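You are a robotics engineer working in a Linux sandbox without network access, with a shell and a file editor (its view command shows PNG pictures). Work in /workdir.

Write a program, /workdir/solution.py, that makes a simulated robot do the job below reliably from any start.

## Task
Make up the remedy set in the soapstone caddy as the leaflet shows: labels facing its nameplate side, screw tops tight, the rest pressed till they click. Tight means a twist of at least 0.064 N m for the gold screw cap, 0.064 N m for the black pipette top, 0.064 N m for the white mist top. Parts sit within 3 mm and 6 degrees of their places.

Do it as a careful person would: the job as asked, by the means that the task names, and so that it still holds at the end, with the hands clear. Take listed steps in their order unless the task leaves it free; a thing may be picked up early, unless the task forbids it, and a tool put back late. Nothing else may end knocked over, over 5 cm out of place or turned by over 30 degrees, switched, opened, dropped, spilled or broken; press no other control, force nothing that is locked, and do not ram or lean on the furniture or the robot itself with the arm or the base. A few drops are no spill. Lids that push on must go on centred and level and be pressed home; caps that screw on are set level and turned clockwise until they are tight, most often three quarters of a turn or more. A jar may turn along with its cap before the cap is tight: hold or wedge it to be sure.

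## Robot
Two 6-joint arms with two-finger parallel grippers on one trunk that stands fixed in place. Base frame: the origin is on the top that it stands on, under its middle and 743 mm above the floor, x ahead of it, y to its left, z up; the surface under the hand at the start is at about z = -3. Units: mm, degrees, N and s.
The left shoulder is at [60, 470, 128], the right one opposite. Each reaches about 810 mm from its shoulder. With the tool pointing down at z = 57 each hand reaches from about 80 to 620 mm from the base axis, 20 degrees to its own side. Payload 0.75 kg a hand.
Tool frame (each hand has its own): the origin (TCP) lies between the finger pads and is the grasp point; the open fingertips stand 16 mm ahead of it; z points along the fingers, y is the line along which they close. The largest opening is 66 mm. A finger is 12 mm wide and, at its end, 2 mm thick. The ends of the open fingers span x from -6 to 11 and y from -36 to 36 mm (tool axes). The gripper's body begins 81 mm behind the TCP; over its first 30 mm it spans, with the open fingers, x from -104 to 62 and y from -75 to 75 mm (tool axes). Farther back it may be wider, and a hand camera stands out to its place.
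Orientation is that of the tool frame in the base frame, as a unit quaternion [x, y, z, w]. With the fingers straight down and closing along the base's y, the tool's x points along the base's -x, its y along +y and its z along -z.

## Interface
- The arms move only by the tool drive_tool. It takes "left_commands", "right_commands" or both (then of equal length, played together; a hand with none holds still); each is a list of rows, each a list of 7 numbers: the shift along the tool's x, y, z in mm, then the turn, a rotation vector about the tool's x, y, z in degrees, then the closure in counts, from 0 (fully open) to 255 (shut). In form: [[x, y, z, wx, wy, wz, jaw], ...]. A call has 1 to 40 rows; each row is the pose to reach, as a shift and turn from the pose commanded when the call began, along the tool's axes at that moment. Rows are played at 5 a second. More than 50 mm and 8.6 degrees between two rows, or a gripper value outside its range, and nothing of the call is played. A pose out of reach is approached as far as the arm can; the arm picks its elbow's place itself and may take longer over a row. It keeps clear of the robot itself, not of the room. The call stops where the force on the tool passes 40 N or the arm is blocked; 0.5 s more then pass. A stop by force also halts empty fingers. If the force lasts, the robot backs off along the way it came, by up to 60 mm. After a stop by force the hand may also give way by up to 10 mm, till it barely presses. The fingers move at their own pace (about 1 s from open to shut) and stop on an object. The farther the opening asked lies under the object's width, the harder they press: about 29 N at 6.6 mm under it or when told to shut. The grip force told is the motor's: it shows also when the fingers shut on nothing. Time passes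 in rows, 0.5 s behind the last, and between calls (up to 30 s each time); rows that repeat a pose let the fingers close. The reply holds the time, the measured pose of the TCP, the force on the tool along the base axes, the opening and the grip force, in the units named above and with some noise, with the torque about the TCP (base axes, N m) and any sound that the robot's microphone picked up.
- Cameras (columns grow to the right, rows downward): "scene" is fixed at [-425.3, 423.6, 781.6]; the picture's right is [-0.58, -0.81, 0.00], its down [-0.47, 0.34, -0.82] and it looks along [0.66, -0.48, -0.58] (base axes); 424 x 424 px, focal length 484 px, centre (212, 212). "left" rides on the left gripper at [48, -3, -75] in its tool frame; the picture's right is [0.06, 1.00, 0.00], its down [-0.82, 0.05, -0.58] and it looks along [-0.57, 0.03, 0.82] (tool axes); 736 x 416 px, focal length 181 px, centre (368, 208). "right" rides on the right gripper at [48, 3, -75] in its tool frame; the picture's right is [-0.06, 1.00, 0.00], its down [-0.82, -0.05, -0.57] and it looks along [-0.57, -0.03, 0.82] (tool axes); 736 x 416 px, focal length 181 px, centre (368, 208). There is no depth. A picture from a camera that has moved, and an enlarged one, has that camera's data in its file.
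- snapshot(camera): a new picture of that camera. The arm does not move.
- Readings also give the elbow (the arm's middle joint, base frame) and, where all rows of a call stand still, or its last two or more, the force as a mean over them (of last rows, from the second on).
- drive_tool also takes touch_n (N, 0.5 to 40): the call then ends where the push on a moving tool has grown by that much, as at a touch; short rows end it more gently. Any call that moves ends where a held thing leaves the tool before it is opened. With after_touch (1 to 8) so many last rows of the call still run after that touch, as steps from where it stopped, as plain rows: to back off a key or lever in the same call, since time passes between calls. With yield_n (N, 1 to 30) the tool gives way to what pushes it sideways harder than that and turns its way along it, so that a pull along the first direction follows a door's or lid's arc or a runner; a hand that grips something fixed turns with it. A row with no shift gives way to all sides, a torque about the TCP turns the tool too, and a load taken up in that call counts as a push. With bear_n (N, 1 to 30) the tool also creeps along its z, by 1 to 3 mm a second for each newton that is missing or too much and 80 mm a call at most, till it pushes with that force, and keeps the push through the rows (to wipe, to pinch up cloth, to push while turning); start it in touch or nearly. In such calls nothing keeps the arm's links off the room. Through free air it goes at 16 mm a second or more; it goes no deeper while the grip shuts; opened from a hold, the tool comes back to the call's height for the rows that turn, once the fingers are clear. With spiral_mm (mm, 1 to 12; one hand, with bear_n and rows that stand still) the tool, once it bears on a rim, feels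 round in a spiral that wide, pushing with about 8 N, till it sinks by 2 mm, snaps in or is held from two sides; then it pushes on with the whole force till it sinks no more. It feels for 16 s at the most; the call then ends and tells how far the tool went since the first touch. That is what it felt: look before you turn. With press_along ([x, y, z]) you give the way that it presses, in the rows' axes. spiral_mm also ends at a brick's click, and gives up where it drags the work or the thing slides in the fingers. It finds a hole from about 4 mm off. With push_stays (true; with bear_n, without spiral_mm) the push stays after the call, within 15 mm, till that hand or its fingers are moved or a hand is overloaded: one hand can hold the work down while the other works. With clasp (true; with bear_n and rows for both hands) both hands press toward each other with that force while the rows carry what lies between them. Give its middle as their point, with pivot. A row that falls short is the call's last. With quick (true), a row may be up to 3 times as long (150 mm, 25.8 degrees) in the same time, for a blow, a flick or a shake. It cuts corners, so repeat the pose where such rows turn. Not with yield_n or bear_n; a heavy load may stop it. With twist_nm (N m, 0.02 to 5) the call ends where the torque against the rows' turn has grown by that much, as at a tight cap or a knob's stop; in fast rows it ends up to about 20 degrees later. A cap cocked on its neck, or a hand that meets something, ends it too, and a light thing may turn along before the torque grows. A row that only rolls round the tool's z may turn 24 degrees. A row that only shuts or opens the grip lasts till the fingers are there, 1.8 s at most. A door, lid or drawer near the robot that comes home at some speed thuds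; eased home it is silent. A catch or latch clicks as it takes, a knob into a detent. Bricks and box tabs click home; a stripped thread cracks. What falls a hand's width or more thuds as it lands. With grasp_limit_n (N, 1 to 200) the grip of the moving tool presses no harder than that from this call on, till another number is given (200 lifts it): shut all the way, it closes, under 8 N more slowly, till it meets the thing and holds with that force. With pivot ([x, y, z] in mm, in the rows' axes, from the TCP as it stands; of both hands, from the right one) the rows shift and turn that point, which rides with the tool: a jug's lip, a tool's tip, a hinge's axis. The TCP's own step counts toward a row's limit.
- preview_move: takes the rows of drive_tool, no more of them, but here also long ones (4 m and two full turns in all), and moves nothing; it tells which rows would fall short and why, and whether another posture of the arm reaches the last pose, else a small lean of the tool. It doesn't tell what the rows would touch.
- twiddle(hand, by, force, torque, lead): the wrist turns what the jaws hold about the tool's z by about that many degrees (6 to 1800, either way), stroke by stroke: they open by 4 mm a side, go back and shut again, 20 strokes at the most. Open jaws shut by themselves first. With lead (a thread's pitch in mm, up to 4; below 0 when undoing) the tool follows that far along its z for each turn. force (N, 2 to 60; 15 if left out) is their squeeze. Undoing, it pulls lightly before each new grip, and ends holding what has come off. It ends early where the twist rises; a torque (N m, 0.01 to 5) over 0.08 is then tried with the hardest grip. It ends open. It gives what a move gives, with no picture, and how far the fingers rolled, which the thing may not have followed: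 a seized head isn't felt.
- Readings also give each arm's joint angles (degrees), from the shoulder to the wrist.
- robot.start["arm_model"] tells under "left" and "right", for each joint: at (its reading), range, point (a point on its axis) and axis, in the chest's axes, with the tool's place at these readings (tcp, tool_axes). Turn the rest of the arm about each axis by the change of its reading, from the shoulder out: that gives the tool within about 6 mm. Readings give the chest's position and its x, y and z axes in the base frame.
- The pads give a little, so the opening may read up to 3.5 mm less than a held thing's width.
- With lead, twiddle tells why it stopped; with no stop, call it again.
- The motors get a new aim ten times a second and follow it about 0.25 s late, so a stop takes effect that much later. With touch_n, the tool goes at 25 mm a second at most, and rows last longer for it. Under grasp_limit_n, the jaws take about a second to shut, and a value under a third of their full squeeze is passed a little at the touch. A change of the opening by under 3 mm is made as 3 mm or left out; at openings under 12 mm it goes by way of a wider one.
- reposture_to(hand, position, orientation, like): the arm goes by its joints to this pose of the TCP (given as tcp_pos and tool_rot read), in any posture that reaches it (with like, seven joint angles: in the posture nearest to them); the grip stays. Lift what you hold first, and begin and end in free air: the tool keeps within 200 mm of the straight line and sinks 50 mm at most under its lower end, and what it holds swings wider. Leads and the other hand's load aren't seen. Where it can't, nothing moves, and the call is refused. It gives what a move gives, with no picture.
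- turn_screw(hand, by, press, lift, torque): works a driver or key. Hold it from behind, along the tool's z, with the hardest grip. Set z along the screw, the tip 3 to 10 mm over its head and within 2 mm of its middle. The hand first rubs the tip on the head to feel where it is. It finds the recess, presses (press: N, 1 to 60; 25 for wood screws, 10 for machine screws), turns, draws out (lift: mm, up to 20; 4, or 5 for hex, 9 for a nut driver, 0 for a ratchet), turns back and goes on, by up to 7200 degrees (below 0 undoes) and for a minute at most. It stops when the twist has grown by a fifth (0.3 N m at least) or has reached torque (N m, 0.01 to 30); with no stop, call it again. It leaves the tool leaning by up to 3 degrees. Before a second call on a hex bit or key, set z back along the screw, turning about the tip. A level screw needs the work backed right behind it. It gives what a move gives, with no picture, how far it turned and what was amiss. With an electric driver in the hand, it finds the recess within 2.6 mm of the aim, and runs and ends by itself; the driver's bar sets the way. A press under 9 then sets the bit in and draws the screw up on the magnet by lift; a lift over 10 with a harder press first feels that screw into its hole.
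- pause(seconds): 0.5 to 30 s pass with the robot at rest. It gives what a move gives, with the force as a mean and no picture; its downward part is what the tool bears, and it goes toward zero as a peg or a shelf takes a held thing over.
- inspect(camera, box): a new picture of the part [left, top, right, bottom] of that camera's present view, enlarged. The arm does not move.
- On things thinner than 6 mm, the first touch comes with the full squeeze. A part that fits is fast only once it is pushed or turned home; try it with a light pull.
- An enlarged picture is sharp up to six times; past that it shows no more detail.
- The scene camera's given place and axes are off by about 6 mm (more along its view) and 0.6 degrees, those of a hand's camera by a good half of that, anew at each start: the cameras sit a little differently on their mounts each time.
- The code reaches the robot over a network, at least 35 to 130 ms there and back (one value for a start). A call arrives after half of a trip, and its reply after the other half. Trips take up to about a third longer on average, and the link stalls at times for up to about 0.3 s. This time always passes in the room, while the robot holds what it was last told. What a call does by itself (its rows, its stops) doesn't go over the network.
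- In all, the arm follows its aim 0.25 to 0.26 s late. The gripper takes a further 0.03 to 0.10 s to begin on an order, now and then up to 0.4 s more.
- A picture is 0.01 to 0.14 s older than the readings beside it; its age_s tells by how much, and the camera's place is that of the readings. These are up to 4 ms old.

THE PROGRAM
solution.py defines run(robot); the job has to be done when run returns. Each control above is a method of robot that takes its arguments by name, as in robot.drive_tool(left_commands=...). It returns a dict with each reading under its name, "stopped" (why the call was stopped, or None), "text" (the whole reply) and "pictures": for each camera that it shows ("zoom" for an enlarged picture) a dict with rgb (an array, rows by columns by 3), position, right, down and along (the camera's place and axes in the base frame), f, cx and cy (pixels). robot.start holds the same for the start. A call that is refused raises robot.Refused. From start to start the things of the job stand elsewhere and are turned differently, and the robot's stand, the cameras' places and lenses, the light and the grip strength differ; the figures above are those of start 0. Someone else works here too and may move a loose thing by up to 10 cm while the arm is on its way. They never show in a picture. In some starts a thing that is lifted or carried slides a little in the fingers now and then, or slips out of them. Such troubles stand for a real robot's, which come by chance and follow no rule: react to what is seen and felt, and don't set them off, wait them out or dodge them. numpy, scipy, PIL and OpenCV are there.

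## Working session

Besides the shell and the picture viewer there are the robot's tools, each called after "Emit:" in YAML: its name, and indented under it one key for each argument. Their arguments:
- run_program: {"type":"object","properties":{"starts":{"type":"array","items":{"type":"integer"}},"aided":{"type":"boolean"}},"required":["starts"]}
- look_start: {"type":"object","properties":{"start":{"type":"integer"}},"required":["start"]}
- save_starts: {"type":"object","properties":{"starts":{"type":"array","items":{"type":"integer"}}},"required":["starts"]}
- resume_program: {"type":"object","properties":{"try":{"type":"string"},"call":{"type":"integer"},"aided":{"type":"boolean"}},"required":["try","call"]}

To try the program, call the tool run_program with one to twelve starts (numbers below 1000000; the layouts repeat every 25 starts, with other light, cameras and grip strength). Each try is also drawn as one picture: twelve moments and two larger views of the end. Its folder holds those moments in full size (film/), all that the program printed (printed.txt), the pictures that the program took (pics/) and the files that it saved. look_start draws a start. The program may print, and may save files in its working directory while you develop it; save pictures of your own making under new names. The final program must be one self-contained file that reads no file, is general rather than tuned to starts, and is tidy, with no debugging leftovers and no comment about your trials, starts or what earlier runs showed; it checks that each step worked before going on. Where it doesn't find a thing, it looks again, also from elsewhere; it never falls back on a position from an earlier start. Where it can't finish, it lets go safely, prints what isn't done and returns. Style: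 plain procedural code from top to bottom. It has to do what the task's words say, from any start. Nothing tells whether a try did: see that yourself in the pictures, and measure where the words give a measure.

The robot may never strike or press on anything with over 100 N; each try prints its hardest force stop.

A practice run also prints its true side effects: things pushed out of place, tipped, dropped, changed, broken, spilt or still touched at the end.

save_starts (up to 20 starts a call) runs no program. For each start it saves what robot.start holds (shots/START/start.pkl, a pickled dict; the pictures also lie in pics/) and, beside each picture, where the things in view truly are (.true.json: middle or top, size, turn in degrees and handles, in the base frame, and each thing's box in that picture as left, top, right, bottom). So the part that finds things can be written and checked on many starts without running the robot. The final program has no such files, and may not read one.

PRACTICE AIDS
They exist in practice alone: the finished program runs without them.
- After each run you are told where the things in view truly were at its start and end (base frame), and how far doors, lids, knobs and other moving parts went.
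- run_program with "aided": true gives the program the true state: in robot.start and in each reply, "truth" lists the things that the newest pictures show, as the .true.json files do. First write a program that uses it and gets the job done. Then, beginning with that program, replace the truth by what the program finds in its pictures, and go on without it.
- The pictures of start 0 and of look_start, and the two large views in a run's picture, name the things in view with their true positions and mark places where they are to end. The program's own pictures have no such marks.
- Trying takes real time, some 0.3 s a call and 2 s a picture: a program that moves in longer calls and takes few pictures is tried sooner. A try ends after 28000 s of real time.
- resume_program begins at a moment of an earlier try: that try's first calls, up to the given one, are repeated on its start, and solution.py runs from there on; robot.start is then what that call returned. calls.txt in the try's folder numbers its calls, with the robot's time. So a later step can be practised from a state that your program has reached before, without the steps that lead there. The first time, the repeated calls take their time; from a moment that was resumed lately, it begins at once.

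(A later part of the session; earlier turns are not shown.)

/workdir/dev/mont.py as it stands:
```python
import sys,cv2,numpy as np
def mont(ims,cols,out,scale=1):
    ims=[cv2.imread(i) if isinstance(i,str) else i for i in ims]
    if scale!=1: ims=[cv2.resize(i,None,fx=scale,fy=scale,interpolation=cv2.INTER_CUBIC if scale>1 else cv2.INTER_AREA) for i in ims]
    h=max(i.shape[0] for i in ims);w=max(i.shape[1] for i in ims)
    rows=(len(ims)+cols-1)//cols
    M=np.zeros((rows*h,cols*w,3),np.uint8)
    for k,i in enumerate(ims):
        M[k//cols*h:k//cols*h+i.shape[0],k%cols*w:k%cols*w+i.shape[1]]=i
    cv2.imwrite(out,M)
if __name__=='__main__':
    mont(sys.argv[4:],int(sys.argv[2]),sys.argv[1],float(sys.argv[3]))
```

Emit:
run_program:
  starts: [0]

```text
start 0: the program ran to its end; ended at 27 s after 32 calls; force stops 0; side effects: none; picture: runs/005_start0/film.png
truly, at the start (base frame, mm): soapstone caddy middle [305.0, -83.0, 14.0], turned -90.0 degrees; blue square bottle middle [352.0, 285.0, 38.0], turned -92.0 degrees; green square bottle middle [378.0, 3.0, 30.0], turned 69.0 degrees; red square bottle middle [117.0, -126.0, 30.0], turned -32.0 degrees; open balm tin middle [270.0, 218.0, 17.0], turned -92.0 degrees; gold screw cap middle [202.0, -173.0, 9.0], turned 33.0 degrees; black pipette top middle [291.0, -421.0, 17.0], turned -84.0 degrees; white mist top middle [345.0, -363.0, 56.0], turned -90.0 degrees; red dust cap middle [192.0, -111.0, 10.0], turned 55.0 degrees; orange tin lid middle [537.0, -417.0, 3.0], turned 119.0 degrees; yellow t-shirt middle [306.0, 462.0, 31.0], its own corners (two of the hem, then the upper outer ends) [[245.0, 460.0, -2.0], [303.0, 465.0, -2.0], [339.0, 369.0, -2.0], [263.0,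 533.0, -2.0]], the middle of its top edge [389.0, 448.0, -2.0], 19% lying open; cap holder middle [303.0, -363.0, 28.0], turned -90.0 degrees; purple cloth middle [533.0, 321.0, 15.0], its own corners [[562.0, 361.0, -1.0], [602.0, 238.0, -3.0], [521.0, 346.0, 37.0], [491.0, 421.0, -3.0]], 27% lying open; bottle board middle [310.0, 216.0, 1.0], turned -92.0 degrees; leaflet middle [559.0, -119.0, 129.0], turned -76.0 degrees
truly, at the end (base frame, mm): soapstone caddy middle [305.0, -83.0, 14.0], turned -90.0 degrees; blue square bottle middle [352.0, 285.0, 38.0], turned -92.0 degrees; green square bottle middle [378.0, 3.0, 30.0], turned 69.0 degrees; red square bottle middle [117.0, -126.0, 30.0], turned -32.0 degrees; open balm tin middle [270.0, 218.0, 17.0], turned -92.0 degrees; roller ball insert middle [206.0, -470.0, 4.0], turned -138.0 degrees; gold screw cap middle [202.0, -173.0, 9.0], turned 33.0 degrees; black pipette top middle [291.0, -421.0, 17.0], turned -84.0 degrees; white mist top middle [345.0, -363.0, 56.0], turned -90.0 degrees; red dust cap middle [192.0, -111.0, 10.0], turned 55.0 degrees; orange tin lid middle [537.0, -417.0, 3.0], turned 119.0 degrees; cap holder middle [303.0, -363.0, 28.0], turned -90.0 degrees; yellow t-shirt middle [306.0, 462.0, 31.0], its own corners (two of the hem, then the upper outer ends) [[245.0, 460.0, -2.0], [303.0, 465.0, -2.0], [339.0, 369.0, -2.0], [263.0, 533.0, -2.0]], the middle of its top edge [389.0, 448.0, -2.0], 19% lying open; leaflet middle [559.0, -119.0, 129.0], turned -76.0 degrees; purple cloth middle [533.0, 321.0, 15.0], its own corners [[562.0, 361.0, -1.0], [602.0, 238.0, -3.0], [521.0, 346.0, 37.0], [491.0, 421.0, -3.0]], 27% lying open; bottle board middle [310.0, 216.0, 1.0], turned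 -92.0 degrees
.3] 0.0
0.4968705177307129 5.4 [298.6, -150.1, 148.4] [-0.003, 1.0, -0.003, -0.002] [0.7, 2.1, 4.6] 0.0
0.6306278705596924 6.2 [297.2, -150.0, 147.5] [-0.003, 1.0, -0.004, -0.003] [2.3, 3.0, 3.1] 0.0
0.4878199100494385 6.9 [295.7, -150.4, 146.5] [-0.002, 1.0, -0.006, -0.004] [3.7, 4.1, 3.7] 0.0
0.4872748851776123 7.7 [295.7, -150.4, 146.4] [-0.002, 1.0, -0.006, -0.004] [3.8, 4.0, 4.2] 0.0
0.4759864807128906 8.5 [293.9, -150.6, 145.0] [-0.002, 1.0, -0.008, -0.005] [4.7, 6.1, 4.7] 0.0
0.49175167083740234 9.2 [292.9, -150.2, 144.6] [-0.002, 1.0, -0.009, -0.006] [4.9, 5.0, 4.9] 0.0
[292.9, -150.2, 144.6] [-0.002, 1.0, -0.009, -0.006] [5.3, 5.2, 4.0]
[292.8, -150.1, 144.6] [-0.002, 1.0, -0.009, -0.006] [4.1, 2.6, 1.4]
[292.7, -150.1, 144.6] [-0.002, 1.0, -0.009, -0.006] [1.7, 1.3, -0.4]
[292.2, -150.6, 144.7] [-0.002, 1.0, -0.01, -0.007] [0.8, 0.7, -1.7]
[291.8, -151.2, 144.5] [-0.002, 1.0, -0.011, -0.008] [-1.0, -2.4, -3.5]
[291.4, -151.7, 144.5] [-0.002, 1.0, -0.012, -0.009] [-2.4, -4.3, -5.0]
[291.0, -152.1, 144.7] [-0.002, 1.0, -0.013, -0.01] [-3.0, -4.4, -5.8]
[291.1, -152.1, 145.6] [-0.002, 1.0, -0.014, -0.01] [-3.6, -5.6, -5.9]
[291.1, -152.0, 145.6] [-0.002, 1.0, -0.014, -0.01] [-1.6, -1.0, -4.3] 0.0
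[291.1, -152.0, 145.6] [-0.002, 1.0, -0.014, -0.01] [4.9, 6.1, -1.4] 8.0
[291.2, -152.1, 145.6] [-0.002, 1.0, -0.014, -0.01] [7.1, 10.3, 2.2] 15.9
[291.4, -153.3, 144.1] [-0.002, 1.0, -0.015, -0.01] [8.5, 13.0, 1.8] 23.0
[291.4, -153.3, 144.1] [-0.002, 1.0, -0.015, -0.01] [5.3, 8.0, -1.0] 31.0
[292.2, -154.0, 144.0] [-0.001, 1.0, -0.015, -0.01] [8.8, 12.8, -0.2] 39.0
[292.1, -155.7, 143.5] [-0.001, 1.0, -0.016, -0.011] [9.0, 13.1, 1.3] 47.0
[291.6, -157.0, 143.1] [0.0, 1.0, -0.016, -0.011] [2.7, 5.0, -3.7] 54.0
time_s: 27.2
left_tcp_pos: [396.2, 470.4, 262.0]
left_tool_rot: [0.0, 1.0, -0.001, -0.005]
left_contact_force: [1.7, -0.5, 2.2]
left_mean force: [1.65, -0.68, 2.3]
left_ft_torque: [0.06, 0.33, 0.04]
left_width: 66.0
left_grip_force: 0.1
left_joint angles: [-0.2, -3.7, 0.0, 87.9, 0.1, 96.5, -0.2]
left_elbow: [100.0, 470.0, 431.1]
right_tcp_pos: [291.6, -157.0, 143.1]
right_tool_rot: [0.0, 1.0, -0.016, -0.011]
right_contact_force: [2.3, 5.3, -3.1]
right_mean force: [3.28, 5.55, -3.57]
right_ft_torque: [0.27, -0.21, -0.04]
right_width: 54.0
right_grip_force: 0.1
right_joint angles: [53.5, 9.0, 0.0, 95.0, 0.0, 78.3, 53.4]
right_elbow: [123.0, -385.2, 414.9]
chest position: [0.2, 0.0, 128.0]
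chest axes: [[1.0, 0.0, 0.0], [0.0, 1.0, 0.0], [0.0, 0.0, 1.0]]
```

```bash
cd /workdir; cat runs/005_start0/printed.txt; ls runs/005_start0/pics;  python3 dev/mont.py v/a.png 2 1 runs/005_start0/pics/0{0[1-9],[1-9]?}*.png
```

```text
/workdir/runs/005_start0 2
1.0358989238739014 time_s: 1.6
left_tcp_pos: [396.2, 470.4, 262.1]
left_tool_rot: [0.0, 1.0, -0.001, -0.005]
left_contact_force: [2.2, -0.8, 2.5]
left_ft_torque: [0.1, 0.33, 0.01]
left_width: 66.0
left_grip_force: 0.1
left_joint angles: [-0.1, -3.7, 0.0, 87.9, 0.1, 96.5, -0.2]
left_elbow: [100.0, 470.0, 431.1]
right_tcp_pos: [386.6, -291.5, 267.5]
right_tool_rot: [-0.001, 1.0, -0.003, -0.002]
right_contact_force: [-11.4, -5.7, -9.4]
right_ft_torque: [0.14, -0.31, 0.04]
right_width: 66.0
right_grip_force: 0.0
right_joint angles: [28.8, 3.3, 0.0, 78.5, -0.2, 98.7, 28.5]
right_elbow: [127.1, -433.0, 424.1]
right joints allow a turn about the tool's z of: [140.0, -200.0]
chest position: [0.2, 0.0, 128.0]
chest axes: [[1.0, 0.0, 0.0], [0.0, 1.0, 0.0], [0.0, 0.0, 1.0]] dict_keys(['stopped', 'text', 'time_s', 'left_tcp_pos', 'left_tool_rot', 'left_contact_force', 'left_ft_torque', 'left_width', 'left_grip_force', 'left_joint angles', 'left_elbow', 'right_tcp_pos', 'right_tool_rot', 'right_contact_force', 'right_ft_torque', 'right_width', 'right_grip_force', 'right_joint angles', 'right_elbow', "right joints allow a turn about the tool's z of", 'chest position', 'chest axes', 'pictures']) dict_keys([])
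0.8539597988128662 time_s: 2.8
left_tcp_pos: [396.2, 470.4, 262.1]
left_tool_rot: [0.0, 1.0, -0.001, -0.005]
left_contact_force: [2.8, -0.3, 2.3]
left_ft_torque: [0.07, 0.35, 0.04]
left_width: 66.0
left_grip_force: 0.1
left_joint angles: [-0.1, -3.7, 0.0, 87.9, 0.1, 96.5, -0.2]
left_elbow: [100.0, 470.0, 431.1]
right_tcp_pos: [301.4, -151.3, 150.6]
right_tool_rot: [-0.002, 1.0, -0.003, 0.001]
right_contact_force: [2.3, 1.2, 6.0]
right_ft_torque: [-0.3, 0.16, -0.01]
right_width: 66.0
right_grip_force: 0.1
right_joint angles: [53.0, 9.3, 0.0, 93.0, -0.3, 77.8, 52.8]
right_elbow: [125.1, -384.0, 414.0]
chest position: [0.2, 0.0, 128.0]
chest axes: [[1.0, 0.0, 0.0], [0.0, 1.0, 0.0], [0.0, 0.0, 1.0]]
0.6186366081237793 taken dict_keys(['stopped', 'text', 'taken', 'pictures'])
0.4501659870147705 2.08 times; it has an f, cx and cy of its own {'position': array([ 252.4, -147.7,  224.3]), 'right': array([ 0.0556,  0.9984, -0.0052]), 'down': array([ 0.8147, -0.0423,  0.5784]), 'along': array([ 0.5773, -0.0364, -0.8157]), 'f': 375.9, 'cx': 368.0, 'cy': 328.6, 'age_s': 0.03, 'rgb': (416, 736, 3)}
0.8491744995117188 2.00 times; it has an f, cx and cy of its own {'position': array([ 252.4, -147.7,  224.2]), 'right': array([ 0.0556,  0.9984, -0.0052]), 'down': array([ 0.8146, -0.0424,  0.5785]), 'along': array([ 0.5773, -0.0364, -0.8157]), 'f': 361.5, 'cx': 368.0, 'cy': 376.0, 'age_s': 0.043, 'rgb': (416, 736, 3)}
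{'stopped': None, 'text': 'right hand would fall short: row 2, 3, 4, 5 (row 2: the arm is stretched; short by 10.0 mm and 0.0 degrees; no clear posture reaches the last pose from here)', 'right hand would fall short': 'row 2, 3, 4, 5 (row 2: the arm is stretched; short by 10.0 mm and 0.0 degrees; no clear posture reaches the last pose from here)', 'pictures': {}}
0.48536229133605957 3.9 [299.8, -150.1, 149.3] [-0.002, 1.0, -0.002, -0.001] [-1.3, -2.1, 3.1] 19.7
0.48587656021118164 4.6 [299.7, -150.2, 149.0] [-0.002, 1.0, -0.003, -0.002] [1.6, 1.7, 3.3] 0.0
0.4968705177307129 5.4 [298.6, -150.1, 148.4] [-0.003, 1.0, -0.003, -0.002] [0.7, 2.1, 4.6] 0.0
0.6306278705596924 6.2 [297.2, -150.0, 147.5] [-0.003, 1.0, -0.004, -0.003] [2.3, 3.0, 3.1] 0.0
0.4878199100494385 6.9 [295.7, -150.4, 146.5] [-0.002, 1.0, -0.006, -0.004] [3.7, 4.1, 3.7] 0.0
0.4872748851776123 7.7 [295.7, -150.4, 146.4] [-0.002, 1.0, -0.006, -0.004] [3.8, 4.0, 4.2] 0.0
0.4759864807128906 8.5 [293.9, -150.6, 145.0] [-0.002, 1.0, -0.008, -0.005] [4.7, 6.1, 4.7] 0.0
0.49175167083740234 9.2 [292.9, -150.2, 144.6] [-0.002, 1.0, -0.009, -0.006] [4.9, 5.0, 4.9] 0.0
[292.9, -150.2, 144.6] [-0.002, 1.0, -0.009, -0.006] [5.3, 5.2, 4.0]
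[292.8, -150.1, 144.6] [-0.002, 1.0, -0.009, -0.006] [4.1, 2.6, 1.4]
[292.7, -150.1, 144.6] [-0.002, 1.0, -0.009, -0.006] [1.7, 1.3, -0.4]
[292.2, -150.6, 144.7] [-0.002, 1.0, -0.01, -0.007] [0.8, 0.7, -1.7]
[291.8, -151.2, 144.5] [-0.002, 1.0, -0.011, -0.008] [-1.0, -2.4, -3.5]
[291.4, -151.7, 144.5] [-0.002, 1.0, -0.012, -0.009] [-2.4, -4.3, -5.0]
[291.0, -152.1, 144.7] [-0.002, 1.0, -0.013, -0.01] [-3.0, -4.4, -5.8]
[291.1, -152.1, 145.6] [-0.002, 1.0, -0.014, -0.01] [-3.6, -5.6, -5.9]
[291.1, -152.0, 145.6] [-0.002, 1.0, -0.014, -0.01] [-1.6, -1.0, -4.3] 0.0
[291.1, -152.0, 145.6] [-0.002, 1.0, -0.014, -0.01] [4.9, 6.1, -1.4] 8.0
[291.2, -152.1, 145.6] [-0.002, 1.0, -0.014, -0.01] [7.1, 10.3, 2.2] 15.9
[291.4, -153.3, 144.1] [-0.002, 1.0, -0.015, -0.01] [8.5, 13.0, 1.8] 23.0
[291.4, -153.3, 144.1] [-0.002, 1.0, -0.015, -0.01] [5.3, 8.0, -1.0] 31.0
[292.2, -154.0, 144.0] [-0.001, 1.0, -0.015, -0.01] [8.8, 12.8, -0.2] 39.0
[292.1, -155.7, 143.5] [-0.001, 1.0, -0.016, -0.011] [9.0, 13.1, 1.3] 47.0
[291.6, -157.0, 143.1] [0.0, 1.0, -0.016, -0.011] [2.7, 5.0, -3.7] 54.0
time_s: 27.2
left_tcp_pos: [396.2, 470.4, 262.0]
left_tool_rot: [0.0, 1.0, -0.001, -0.005]
left_contact_force: [1.7, -0.5, 2.2]
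left_mean force: [1.65, -0.68, 2.3]
left_ft_torque: [0.06, 0.33, 0.04]
left_width: 66.0
left_grip_force: 0.1
left_joint angles: [-0.2, -3.7, 0.0, 87.9, 0.1, 96.5, -0.2]
left_elbow: [100.0, 470.0, 431.1]
right_tcp_pos: [291.6, -157.0, 143.1]
right_tool_rot: [0.0, 1.0, -0.016, -0.011]
right_contact_force: [2.3, 5.3, -3.1]
right_mean force: [3.28, 5.55, -3.57]
right_ft_torque: [0.27, -0.21, -0.04]
right_width: 54.0
right_grip_force: 0.1
right_joint angles: [53.5, 9.0, 0.0, 95.0, 0.0, 78.3, 53.4]
right_elbow: [123.0, -385.2, 414.9]
chest position: [0.2, 0.0, 128.0]
chest axes: [[1.0, 0.0, 0.0], [0.0, 1.0, 0.0], [0.0, 0.0, 1.0]]
000_left.json
000_left.png
000_right.json
000_right.png
000_scene.json
000_scene.png
003_right.json
003_right.png
004_zoom.json
004_zoom.png
005_zoom.json
005_zoom.png
025_zoom.json
025_zoom.png
```

View /workdir/v/a.png

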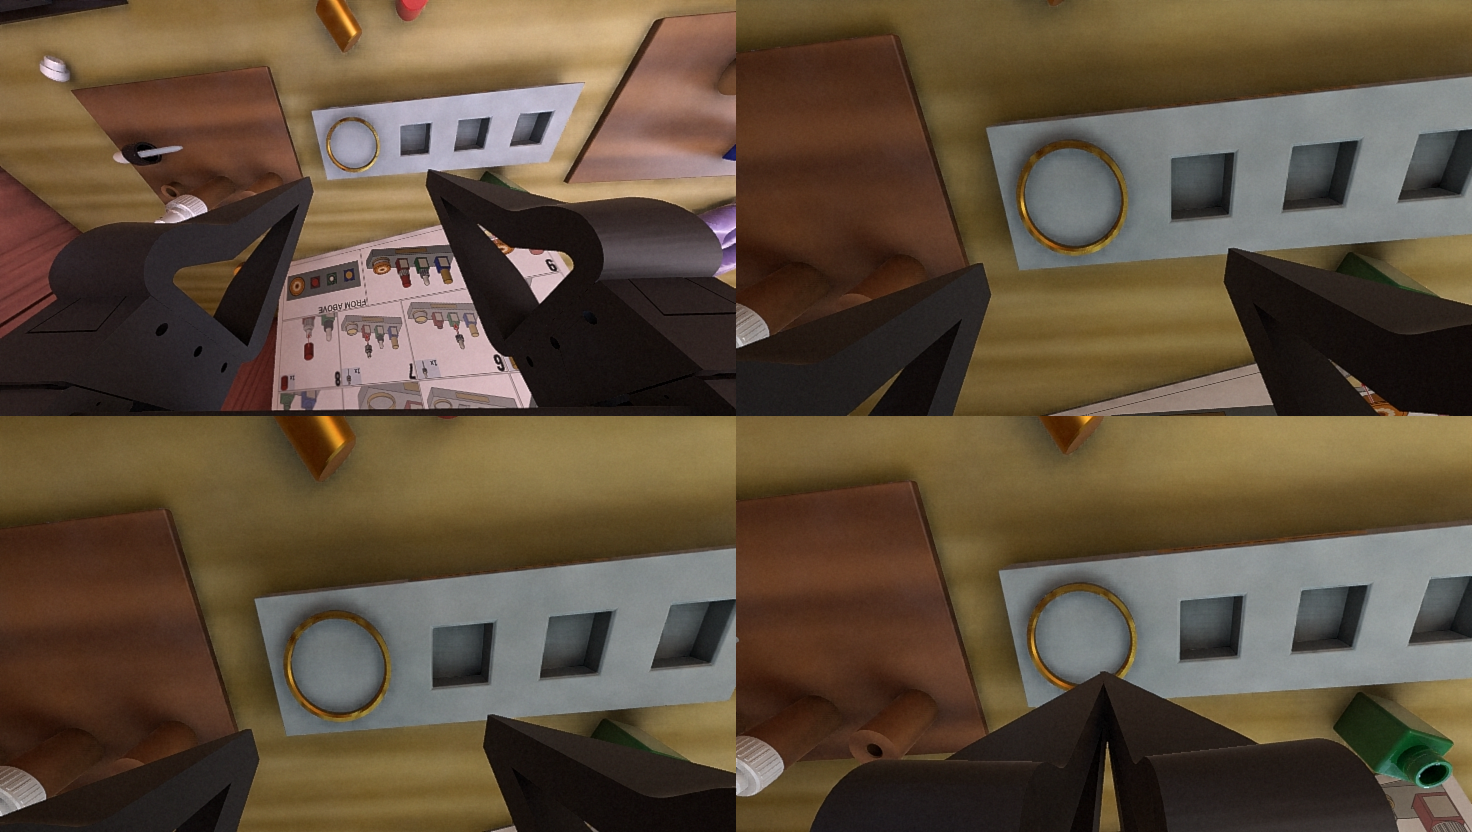

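```bash
cd /workdir; python3 -c "import torch" ; python3 -c "import numba"; python3 -c "import sklearn"; python3 -c "import matplotlib"; which gcc; cat > dev/kin.py <<'E'
import numpy as np
from scipy.spatial.transform import Rotation as Ro
def rot(v): return Ro.from_rotvec(np.radians(v)).as_matrix()
def rv(R): return np.degrees(Ro.from_matrix(R).as_rotvec())
def Rz(a): c,s=np.cos(np.radians(a)),np.sin(np.radians(a)); return np.array([[c,-s,0],[s,c,0],[0,0,1]])
def Ry(a): c,s=np.cos(np.radians(a)),np.sin(np.radians(a)); return np.array([[c,0,s],[0,1,0],[-s,0,c]])
def Rx(a): c,s=np.cos(np.radians(a)),np.sin(np.radians(a)); return np.array([[1,0,0],[0,c,-s],[0,s,c]])
def pose(R=np.eye(3),p=(0,0,0)):
    T=np.eye(4);T[:3,:3]=R;T[:3,3]=p;return T
def inv(T): return pose(T[:3,:3].T,-T[:3,:3].T@T[:3,3])
def unit(v): v=np.asarray(v,float); return v/np.linalg.norm(v,axis=-1,keepdims=True)
SH={'left':np.array([60.2,470,128]),'right':np.array([60.2,-470,128])}
SG={'left':np.array([-1,1,1,-1,1,-1]),'right':np.ones(6)}
UP=np.array([59.55,0,300.]);FORE=300.;HAND=199.7
LO=np.array([-175,-104,2,-175,-105,-175]);HI=np.array([175,70,178,175,126,175])
def chain(h,q):
    R1=Rz(q[0]);R2=R1@Ry(q[1]);e=SH[h]+R2@UP;R3=R2@Ry(q[2]);w=e+R3[:,2]*FORE
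    R4=R3@Rz(q[3]);R5=R4@Ry(q[4]);R6=R5@Rz(q[5])
    return pose(R6,w+R6[:,2]*HAND),np.array([SH[h],SH[h],e,w,w,w]),np.array([R1[:,2],R1[:,1],R1[:,1],R3[:,2],R4[:,1],R5[:,2]])
def fk(h,q): return chain(h,q)[0]
def wrap(a): return (np.asarray(a)+180)%360-180
def ik(h,T):
    w=T[:3,3]-T[:3,2]*HAND-SH[h];r=np.hypot(w[0],w[1]);d=np.linalg.norm(w);U=np.linalg.norm(UP)
    if d>U+FORE-1: return []
    q1=np.degrees(np.arctan2(w[1],w[0]));b=np.degrees(np.arctan2(UP[0],UP[2]))
    q2=np.degrees(np.arctan2(r,w[2])-np.arccos((U*U+d*d-FORE**2)/(2*U*d)))-b
    q3=180-np.degrees(np.arccos((U*U+FORE**2-d*d)/(2*U*FORE)))+b
    M=(Rz(q1)@Ry(q2+q3)).T@T[:3,:3]
    q5=np.degrees(np.arccos(np.clip(M[2,2],-1,1)));q4=np.degrees(np.arctan2(M[1,2],M[0,2]));q6=np.degrees(np.arctan2(M[2,1],-M[2,0]))
    return [np.array([q1,q2,q3,q4,q5,q6]),np.array([q1,q2,q3,wrap(q4+180),-q5,wrap(q6+180)])]
def ikn(h,T,q):
    s=ik(h,T)
    return min(s,key=lambda a:np.abs(a-q).sum()) if s else None
def rq(h,r): return np.array(r[h+'_joint angles'])[[0,1,3,4,5,6]]*SG[h]
def rT(h,r): return pose(Ro.from_quat(r[h+'_tool_rot']).as_matrix(),r[h+'_tcp_pos'])
def like(h,q): q=q*SG[h]; return [float(x) for x in (q[0],q[1],0,q[2],q[3],q[4],q[5])]
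def jac(h,q):
    T,P,A=chain(h,q); return np.vstack([np.cross(A,T[:3,3]-P).T/1000,A.T])
def camT(c): return pose(Ro.from_matrix(np.array([c['right'],c['down'],c['along']]).T).as_matrix(),c['position'])
def proj(c,P,T=None):
    T=camT(c) if T is None else T
    d=(np.asarray(P,float)-T[:3,3])@T[:3,:3]
    return np.stack([c['cx']+c['f']*d[...,0]/d[...,2],c['cy']+c['f']*d[...,1]/d[...,2]],-1)
def repo(robot,h,T,q=None):
    k=dict(like=like(h,q)) if q is not None else {}
    return robot.reposture_to(hand=h,position=T[:3,3].tolist(),orientation=Ro.from_matrix(T[:3,:3]).as_quat().tolist(),**k)
def row(T0,T,jaw):
    D=inv(T0)@T; return [*map(float,D[:3,3]),*map(float,rv(D[:3,:3])),jaw]
if __name__=='__main__':
    import pickle
    np.set_printoptions(precision=2,suppress=True,linewidth=150)
    for s in range(0,25,2):
        r=pickle.load(open(f'/workdir/shots/{s}/start.pkl','rb'))
        for h in SH:
            m=r['arm_model'][h]; q=np.array(m['at'])[[0,1,3,4,5,6]]*SG[h]
            T=pose(np.array(m['tool_axes']).T,np.array(m['tcp'])+r['chest position'])
            D=inv(T)@fk(h,q); C=inv(T)@camT(r['pictures'][h])
            print(s,h,r['chest position'],T[:3,3],D[:3,3],rv(D[:3,:3]),C[:3,3],rv(C[:3,:3]),r['pictures'][h]['f'])
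E
python3 dev/kin.py
```

```text
0 left [0.2, 0.0, 128.0] [396.4 470.6 262. ] [0.05 0.04 0.01] [-0.    0.05  0.04] [ 48.77  -4.42 -75.23] [-28.12 -26.55  83.56] 180.7
0 right [0.2, 0.0, 128.0] [ 389.3 -438.9  266.8] [ 0.06 -0.03  0.06] [ 0.    0.04 -0.04] [ 48.49   2.68 -74.06] [-26.91 -28.64  90.15] 180.7
2 left [0.0, -0.0, 128.2] [350.4  52.2 214.1] [-0.13  0.01  0.27] [-0.    0.05  0.04] [ 48.81  -4.44 -74.85] [-28.07 -26.49  83.57] 180.7
2 right [0.0, -0.0, 128.2] [ 337.8 -246.7  215.6] [-0.16  0.01  0.22] [-0.    0.05 -0.04] [ 48.48   2.82 -73.98] [-26.88 -28.57  90.14] 180.7
4 left [0.1, -0.1, 128.0] [325.4 141.  264.3] [ 0.03  0.1  -0.04] [0.01 0.04 0.05] [ 48.74  -4.42 -74.98] [-28.09 -26.5   83.59] 180.7
4 right [0.1, -0.1, 128.0] [ 301.2 -186.4  244.4] [-0.09  0.06 -0.04] [-0.    0.04 -0.05] [ 48.13   2.79 -74.46] [-26.89 -28.59  90.2 ] 180.7
6 left [0.0, -0.1, 128.1] [289.9  10.  214.9] [-0.11  0.07  0.19] [-0.    0.05  0.04] [ 48.73  -4.14 -74.98] [-28.1  -26.31  83.6 ] 180.7
6 right [0.0, -0.1, 128.1] [ 290.8 -300.8  347.7] [-0.09  0.08  0.12] [ 0.    0.04 -0.05] [ 48.11   3.02 -74.23] [-26.87 -28.39  90.19] 180.7
8 left [0.0, 0.1, 128.1] [347.1  72.6 210.3] [-0.1  -0.1   0.05] [0.   0.04 0.05] [ 48.85  -4.21 -74.99] [-28.06 -26.35  83.68] 180.7
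8 right [0.0, 0.1, 128.1] [ 277.7 -220.6  311.1] [-0.09 -0.01  0.11] [-0.    0.05 -0.06] [ 48.34   2.62 -74.24] [-26.87 -28.43  90.24] 180.7
10 left [-0.1, -0.0, 128.0] [290.    2.9 211.6] [-0.27  0.01 -0.01] [-0.    0.05  0.04] [ 48.9   -4.19 -75.15] [-28.09 -26.43  83.61] 180.7
10 right [-0.1, -0.0, 128.0] [ 309.3 -390.3  327.1] [-0.21  0.03  0.  ] [-0.    0.04 -0.04] [ 48.09   3.04 -74.38] [-26.9  -28.54  90.19] 180.7
12 left [-0.2, 0.0, 127.9] [396.2 470.6 261.9] [-0.3  -0.03 -0.11] [0.   0.05 0.04] [ 48.65  -4.19 -75.42] [-28.05 -26.5   83.73] 180.7
12 right [-0.2, 0.0, 127.9] [ 392.2 -409.9  266.1] [-0.35 -0.07 -0.15] [ 0.    0.04 -0.04] [ 48.02   2.74 -74.38] [-26.85 -28.58  90.32] 180.7
14 left [0.1, -0.1, 128.0] [395.8 469.7 254.6] [-0.09  0.13 -0.05] [0.   0.04 0.05] [ 49.02  -4.   -75.07] [-28.14 -26.43  83.63] 180.7
14 right [0.1, -0.1, 128.0] [ 242.1 -372.6  258.6] [-0.01  0.16 -0.04] [-0.01  0.04 -0.04] [ 48.19   3.12 -74.37] [-26.92 -28.5   90.21] 180.7
16 left [0.0, 0.0, 127.9] [351.3  48.1 211.8] [-0.17 -0.01 -0.14] [0.01 0.05 0.05] [ 48.77  -4.18 -75.29] [-28.05 -26.51  83.64] 180.7
16 right [0.0, 0.0, 127.9] [ 307.4 -176.6  265.3] [-0.12 -0.03 -0.09] [ 0.    0.05 -0.04] [ 48.07   2.88 -74.13] [-26.85 -28.58  90.22] 180.7
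18 left [0.2, 0.0, 128.0] [289.9  -9.7 213.4] [ 0.15 -0.05 -0.09] [0.01 0.04 0.04] [ 49.06  -4.35 -75.01] [-28.11 -26.44  83.65] 180.7
18 right [0.2, 0.0, 128.0] [ 344.5 -353.4  238.5] [0.02 0.   0.02] [ 0.01  0.04 -0.05] [ 48.3    2.9  -74.16] [-26.93 -28.48  90.23] 180.7
20 left [0.1, 0.1, 127.9] [396.4 469.5 271.9] [-0.01 -0.09 -0.14] [0.   0.05 0.05] [ 48.87  -4.16 -75.01] [-28.15 -26.49  83.6 ] 180.7
20 right [0.1, 0.1, 127.9] [ 328.  -330.   275.1] [-0.03 -0.1  -0.06] [ 0.    0.05 -0.05] [ 48.29   2.57 -74.35] [-26.96 -28.57  90.19] 180.7
22 left [0.0, 0.1, 128.0] [349.2  61.9 210.2] [-0.17 -0.07  0.03] [0.   0.05 0.04] [ 49.07  -4.25 -74.88] [-28.09 -26.43  83.67] 180.7
22 right [0.0, 0.1, 128.0] [ 334.2 -252.2  270.5] [-0.16 -0.04 -0.06] [-0.01  0.04 -0.05] [ 47.91   2.82 -74.48] [-26.87 -28.51  90.25] 180.7
24 left [0.0, 0.0, 128.2] [342.1  92.6 216.8] [-0.12 -0.06  0.29] [-0.01  0.05  0.05] [ 48.68  -4.21 -74.88] [-28.  -26.5  83.6] 180.7
24 right [0.0, 0.0, 128.2] [ 387.2 -242.   217.3] [-0.13 -0.04  0.12] [-0.    0.04 -0.04] [ 48.08   3.01 -74.02] [-26.79 -28.59  90.18] 180.7Traceback (most recent call last):
  File "<string>", line 1, in <module>
    import torch
ModuleNotFoundError: No module named 'torch'
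Traceback (most recent call last):
  File "<string>", line 1, in <module>
    import numba
ModuleNotFoundError: No module named 'numba'
Traceback (most recent call last):
  File "<string>", line 1, in <module>
    import sklearn
ModuleNotFoundError: No module named 'sklearn'
Traceback (most recent call last):
  File "<string>", line 1, in <module>
    import matplotlib
ModuleNotFoundError: No module named 'matplotlib'
which: no gcc in (/usr/local/sbin:/usr/local/bin:/usr/sbin:/usr/bin:/sbin:/bin)
```

```bash
cd /workdir; cat > solution.py <<'E'
import sys,pickle; sys.path.insert(0,'/workdir/dev')
from kin import *
def run(robot):
    log=[robot.start]; r=robot.start
    TT={t['name']:t for t in r['truth']}
    cad=np.array(TT['soapstone caddy']['centre'])
    rng=np.random.default_rng(int(cad[0]))
    D=Ry(180)
    home={'left':pose(D,[330,400,250]),'right':pose(D,[330,-400,250])}
    for h in home: r=repo(robot,h,home[h])
    sc=robot.start['pictures']['scene']
    for h in home:
        X=inv(rT(h,robot.start))@camT(robot.start['pictures'][h])
        n=0
        while n<36:
            az=rng.uniform(-180,180);tl=rng.uniform(0,65) if n%2 else rng.uniform(0,10)
            R=Rz(az)@Ry(tl)@Rz(-az)@Rz(rng.uniform(-180,180))@D
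            Rc=R@X[:3,:3]
            d=Rc@unit([rng.uniform(-.4,.4),-.55,1])
            p=cad-d*rng.uniform(210,330)-R@X[:3,3]
            T=pose(R,p);s=ik(h,T)
            if not s: continue
            q=s[0];w=p-R[:,2]*200
            if (q<LO+8).any() or (q>HI-8).any() or p[2]<135 or w[0]<150 or p[0]>400 or w[0]>440 or p[0]<150 or q[2]<25 or abs(q[3])>100 or q[4]<15: continue
            try: r=repo(robot,h,T,q)
            except robot.Refused as e: print('refused',e); continue
            c=robot.snapshot(camera=h)['pictures'][h]
            log.append(dict(h=h,cmd=T,r=r,c=c));n+=1
            if r['stopped']: print(r['stopped'])
        if h=='left':
            v=unit(np.array([250,150,250])-sc['position'])
            z=unit(np.cross(v,np.cross(v,[0,0,1])))
            for a in (0,90,180):
                R=np.array([np.cross(v,z),v,z]).T@Rz(a)
                r=repo(robot,h,pose(R,[250,150,200]))
                u=proj(sc,rT(h,r)[:3,3]-z*90);hh=sc['f']*135/np.linalg.norm(sc['position']-[250,150,250])
                u=np.clip(u,hh,424-hh)
                c=robot.inspect(camera='scene',box=[int(u[0]-hh),int(u[1]-hh),int(u[0]+hh),int(u[1]+hh)])['pictures']['zoom']
                log.append(dict(h='scene',r=r,c=c))
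        r=repo(robot,h,home[h],ik(h,home[h])[0])
    pickle.dump(log,open('log.pkl','wb'))
E
```

```text
(no output)
```

Emit:
run_program:
  starts: [9,12,23]
  aided: true

```text
start 9: the program ran to its end; ended at 192 s after 154 calls; force stops 0; side effects: none; picture: runs/006_start9/film.png
truly, at the start (base frame, mm): soapstone caddy middle [310.0, -79.0, 15.0], turned -110.0 degrees; blue square bottle middle [347.0, 294.0, 40.0], turned -83.0 degrees; green square bottle middle [316.0, 155.0, 40.0], turned 157.0 degrees; red square bottle middle [183.0, 268.0, 13.0], turned 114.0 degrees; open balm tin middle [277.0, 215.0, 18.0], turned -83.0 degrees; roller ball insert middle [306.0, -518.0, 6.0], turned -13.0 degrees; gold screw cap middle [358.0, -537.0, 11.0], turned -81.0 degrees; black pipette top middle [301.0, -295.0, 31.0], turned 102.0 degrees; white mist top middle [394.0, -341.0, 57.0], turned -89.0 degrees; red dust cap middle [232.0, -440.0, 11.0], turned 95.0 degrees; orange tin lid middle [314.0, -277.0, 12.0], turned -89.0 degrees; yellow t-shirt middle [294.0, 480.0, 33.0], its own corners (two of the hem, then the upper outer ends) [[233.0, 473.0, 0.0], [290.0, 482.0, 0.0], [333.0, 389.0, -1.0], [246.0, 547.0, -1.0]], the middle of its top edge [378.0, 470.0, 0.0], 19% lying open; cap holder middle [352.0, -342.0, 29.0], turned -89.0 degrees; purple cloth middle [529.0, 354.0, 16.0], its own corners [[556.0, 395.0, 1.0], [604.0, 275.0, -1.0], [516.0, 377.0, 39.0], [482.0, 451.0, -1.0]], 27% lying open; bottle board middle [317.0, 220.0, 2.0], turned -83.0 degrees; leaflet middle [601.0, -55.0, 131.0], turned -78.0 degrees
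truly, at the end (base frame, mm): soapstone caddy middle [310.0, -79.0, 15.0], turned -110.0 degrees; blue square bottle middle [347.0, 294.0, 40.0], turned -83.0 degrees; green square bottle middle [316.0, 155.0, 40.0], turned 157.0 degrees; red square bottle middle [183.0, 268.0, 13.0], turned 114.0 degrees; open balm tin middle [277.0, 215.0, 18.0], turned -83.0 degrees; roller ball insert middle [306.0, -518.0, 6.0], turned -13.0 degrees; gold screw cap middle [358.0, -537.0, 11.0], turned -81.0 degrees; black pipette top middle [301.0, -295.0, 31.0], turned 102.0 degrees; white mist top middle [394.0, -341.0, 57.0], turned -89.0 degrees; red dust cap middle [232.0, -440.0, 11.0], turned 95.0 degrees; orange tin lid middle [314.0, -277.0, 12.0], turned -89.0 degrees; yellow t-shirt middle [294.0, 480.0, 33.0], its own corners (two of the hem, then the upper outer ends) [[233.0, 473.0, 0.0], [290.0, 482.0, 0.0], [333.0, 389.0, -1.0], [246.0, 547.0, -1.0]], the middle of its top edge [378.0, 470.0, 0.0], 19% lying open; cap holder middle [352.0, -342.0, 29.0], turned -89.0 degrees; bottle board middle [317.0, 220.0, 2.0], turned -83.0 degrees; purple cloth middle [529.0, 354.0, 16.0], its own corners [[556.0, 395.0, 1.0], [604.0, 275.0, -1.0], [516.0, 377.0, 39.0], [482.0, 451.0, -1.0]], 27% lying open

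start 12: the program crashed; ended at 87 s after 75 calls; force stops 0; side effects: none; picture: runs/006_start12/film.png
truly, at the start (base frame, mm): soapstone caddy middle [286.0, -95.0, 12.0], turned -106.0 degrees; blue square bottle middle [351.0, 263.0, 37.0], turned -91.0 degrees; green square bottle middle [424.0, 157.0, 29.0], turned 134.0 degrees; red square bottle middle [398.0, 53.0, 29.0], turned 163.0 degrees; open balm tin middle [269.0, 195.0, 15.0], turned -91.0 degrees; roller ball insert middle [190.0, -360.0, 3.0], turned 39.0 degrees; gold screw cap middle [292.0, -431.0, 15.0], turned 138.0 degrees; black pipette top middle [420.0, -442.0, 8.0], turned 142.0 degrees; white mist top middle [341.0, -357.0, 54.0], turned -91.0 degrees; red dust cap middle [328.0, -559.0, 8.0], turned -65.0 degrees; orange tin lid middle [401.0, -504.0, 1.0], turned -174.0 degrees; yellow t-shirt middle [314.0, 459.0, 30.0], its own corners (two of the hem, then the upper outer ends) [[253.0, 458.0, -3.0], [310.0, 462.0, -4.0], [345.0, 365.0, -4.0], [272.0, 531.0, -4.0]], the middle of its top edge [397.0, 443.0, -3.0], 19% lying open; cap holder middle [299.0, -356.0, 26.0], turned -91.0 degrees; purple cloth middle [538.0, 315.0, 13.0], its own corners [[568.0, 354.0, -3.0], [606.0, 230.0, -4.0], [527.0, 339.0, 35.0], [498.0, 415.0, -4.0]], 27% lying open; leaflet middle [563.0, -112.0, 128.0], turned -96.0 degrees; bottle board middle [309.0, 194.0, -1.0], turned -91.0 degrees
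truly, at the end (base frame, mm): soapstone caddy middle [286.0, -95.0, 12.0], turned -106.0 degrees; blue square bottle middle [351.0, 263.0, 37.0], turned -91.0 degrees; green square bottle middle [424.0, 157.0, 29.0], turned 134.0 degrees; red square bottle middle [398.0, 53.0, 29.0], turned 163.0 degrees; open balm tin middle [269.0, 195.0, 15.0], turned -91.0 degrees; roller ball insert middle [190.0, -360.0, 3.0], turned 39.0 degrees; gold screw cap middle [292.0, -431.0, 15.0], turned 138.0 degrees; black pipette top middle [420.0, -442.0, 8.0], turned 142.0 degrees; white mist top middle [341.0, -357.0, 54.0], turned -91.0 degrees; red dust cap middle [328.0, -559.0, 8.0], turned -65.0 degrees; orange tin lid middle [401.0, -504.0, 1.0], turned -174.0 degrees; cap holder middle [299.0, -356.0, 26.0], turned -91.0 degrees; bottle board middle [309.0, 194.0, -1.0], turned -91.0 degrees; leaflet middle [563.0, -112.0, 128.0], turned -96.0 degrees
Traceback (most recent call last):
  File "solution.py", line 35, in run
    r=repo(robot,h,pose(R,[250,150,200]))
  File "/workdir/dev/kin.py", line 46, in repo
    return robot.reposture_to(hand=h,position=T[:3,3].tolist(),orientation=Ro.from_matrix(T[:3,:3]).as_quat().tolist(),**k)
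           ~~~~~~~~~~~~~~~~~~^^^^^^^^^^^^^^^^^^^^^^^^^^^^^^^^^^^^^^^^^^^^^^^^^^^^^^^^^^^^^^^^^^^^^^^^^^^^^^^^^^^^^^^^^^^^^^
Refused: it found no way there; nothing moved

start 23: the program ran to its end; ended at 197 s after 154 calls; force stops 0; side effects: none; picture: runs/006_start23/film.png
truly, at the start (base frame, mm): soapstone caddy middle [299.0, -100.0, 14.0], turned -97.0 degrees; blue square bottle middle [340.0, 252.0, 39.0], turned -89.0 degrees; green square bottle middle [369.0, 195.0, 39.0], turned -89.0 degrees; red square bottle middle [158.0, -114.0, 31.0], turned 45.0 degrees; open balm tin middle [261.0, 181.0, 17.0], turned -89.0 degrees; roller ball insert middle [341.0, -518.0, 5.0], turned -67.0 degrees; gold screw cap middle [189.0, -204.0, 9.0], turned -6.0 degrees; black pipette top middle [360.0, -406.0, 14.0], turned -97.0 degrees; white mist top middle [315.0, -365.0, 56.0], turned -92.0 degrees; red dust cap middle [67.0, -229.0, 10.0], turned -1.0 degrees; orange tin lid middle [389.0, -364.0, 3.0], turned -164.0 degrees; leaflet middle [519.0, -51.0, 130.0], turned -87.0 degrees; bottle board middle [301.0, 181.0, 1.0], turned -89.0 degrees; cap holder middle [273.0, -363.0, 28.0], turned -92.0 degrees; purple cloth middle [525.0, 313.0, 15.0], its own corners [[556.0, 352.0, -1.0], [591.0, 228.0, -2.0], [514.0, 338.0, 37.0], [487.0, 415.0, -2.0]], 27% lying open; yellow t-shirt middle [303.0, 461.0, 32.0], its own corners (two of the hem, then the upper outer ends) [[242.0, 461.0, -1.0], [299.0, 465.0, -2.0], [333.0, 367.0, -2.0], [262.0, 534.0, -2.0]], the middle of its top edge [385.0, 444.0, -1.0], 19% lying open
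truly, at the end (base frame, mm): soapstone caddy middle [299.0, -100.0, 14.0], turned -97.0 degrees; blue square bottle middle [340.0, 252.0, 39.0], turned -89.0 degrees; green square bottle middle [369.0, 195.0, 39.0], turned -89.0 degrees; red square bottle middle [158.0, -114.0, 31.0], turned 45.0 degrees; open balm tin middle [261.0, 181.0, 17.0], turned -89.0 degrees; roller ball insert middle [341.0, -518.0, 5.0], turned -67.0 degrees; gold screw cap middle [189.0, -204.0, 9.0], turned -6.0 degrees; black pipette top middle [360.0, -406.0, 14.0], turned -97.0 degrees; white mist top middle [315.0, -365.0, 56.0], turned -92.0 degrees; red dust cap middle [67.0, -229.0, 10.0], turned -1.0 degrees; orange tin lid middle [389.0, -364.0, 3.0], turned -164.0 degrees; yellow t-shirt middle [303.0, 461.0, 32.0], its own corners (two of the hem, then the upper outer ends) [[242.0, 461.0, -1.0], [299.0, 465.0, -2.0], [333.0, 367.0, -2.0], [262.0, 534.0, -2.0]], the middle of its top edge [385.0, 444.0, -1.0], 19% lying open; cap holder middle [273.0, -363.0, 28.0], turned -92.0 degrees; purple cloth middle [525.0, 313.0, 15.0], its own corners [[556.0, 352.0, -1.0], [591.0, 228.0, -2.0], [514.0, 338.0, 37.0], [487.0, 415.0, -2.0]], 27% lying open; bottle board middle [301.0, 181.0, 1.0], turned -89.0 degrees; leaflet middle [519.0, -51.0, 130.0], turned -87.0 degrees
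```

```bash
cd /workdir; ls -l --time-style=full-iso runs/006*/log.pkl;  python3 dev/mont.py v/a.png 3 1.5 runs/006_start{9,23}/pics/*zoom.png
```

```text
-rw-r--r-- 1 agent agent 70499116 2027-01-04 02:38:04.584098439 +0000 runs/006_start23/log.pkl
-rw-r--r-- 1 agent agent 70492966 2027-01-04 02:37:58.364098212 +0000 runs/006_start9/log.pkl
```

View /workdir/v/a.png

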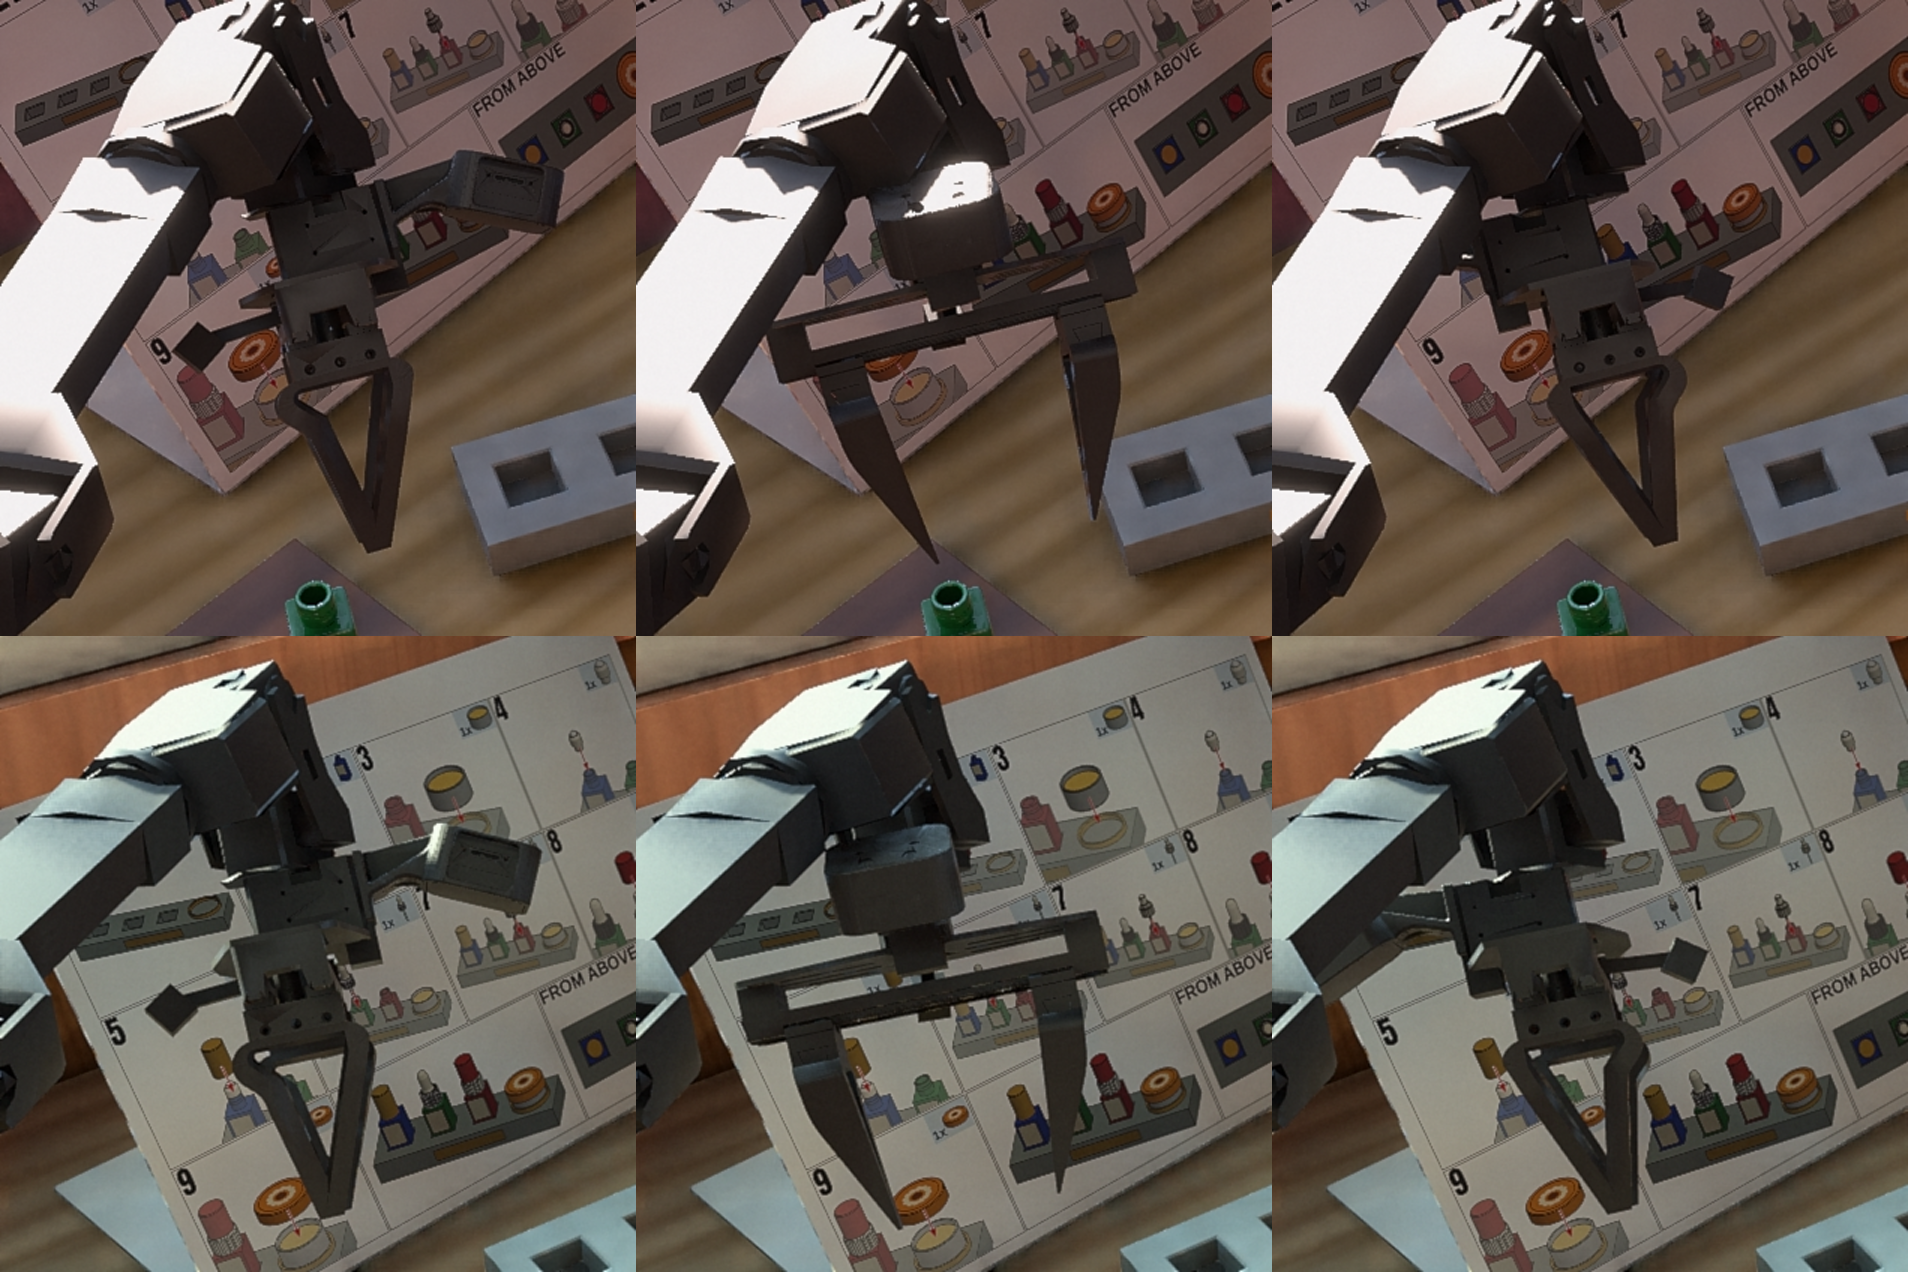

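```bash
cd /workdir; cat > dev/g1.py <<'E'
import cv2,json,numpy as np
from kin import *
def load(p):
    c={k:np.array(v) for k,v in json.load(open(p+'.json')).items()}; c['rgb']=cv2.imread(p+'.png')[...,::-1].copy(); return c
if __name__=='__main__':
    c=load('/workdir/runs/003_start6/pics/004_zoom')
    src=(np.array([(37,793),(591,822),(588,977),(22,944)],np.float32)-[0,636]+.5)/1.5-.5
    dst=np.array([(-130,38),(130,38),(130,-38),(-130,-38)],np.float32)
    S=6
    H=cv2.getPerspectiveTransform(np.float32(src),np.float32(dst*[S,-S]+[140*S,55*S]))
    im=cv2.warpPerspective(c['rgb'],H,(280*S,110*S),flags=cv2.INTER_CUBIC)
    for x in range(-130,131,10):
        cv2.line(im,(S*(x+140),55*S-5),(S*(x+140),55*S+5),(255,0,0)); cv2.putText(im,str(x),(S*(x+140)-10,55*S+20),0,.4,(255,255,0))
    cv2.imwrite('/workdir/v/a.png',im[...,::-1])
E
python3 dev/g1.py; python3 dev/mont.py v/b.png 3 0.8 $(ls runs/006_start9/pics/*left.png | sed -n 2,7p) $(ls runs/006_start23/pics/*right.png | sed -n 2,7p)
```

```text
(no output)
```

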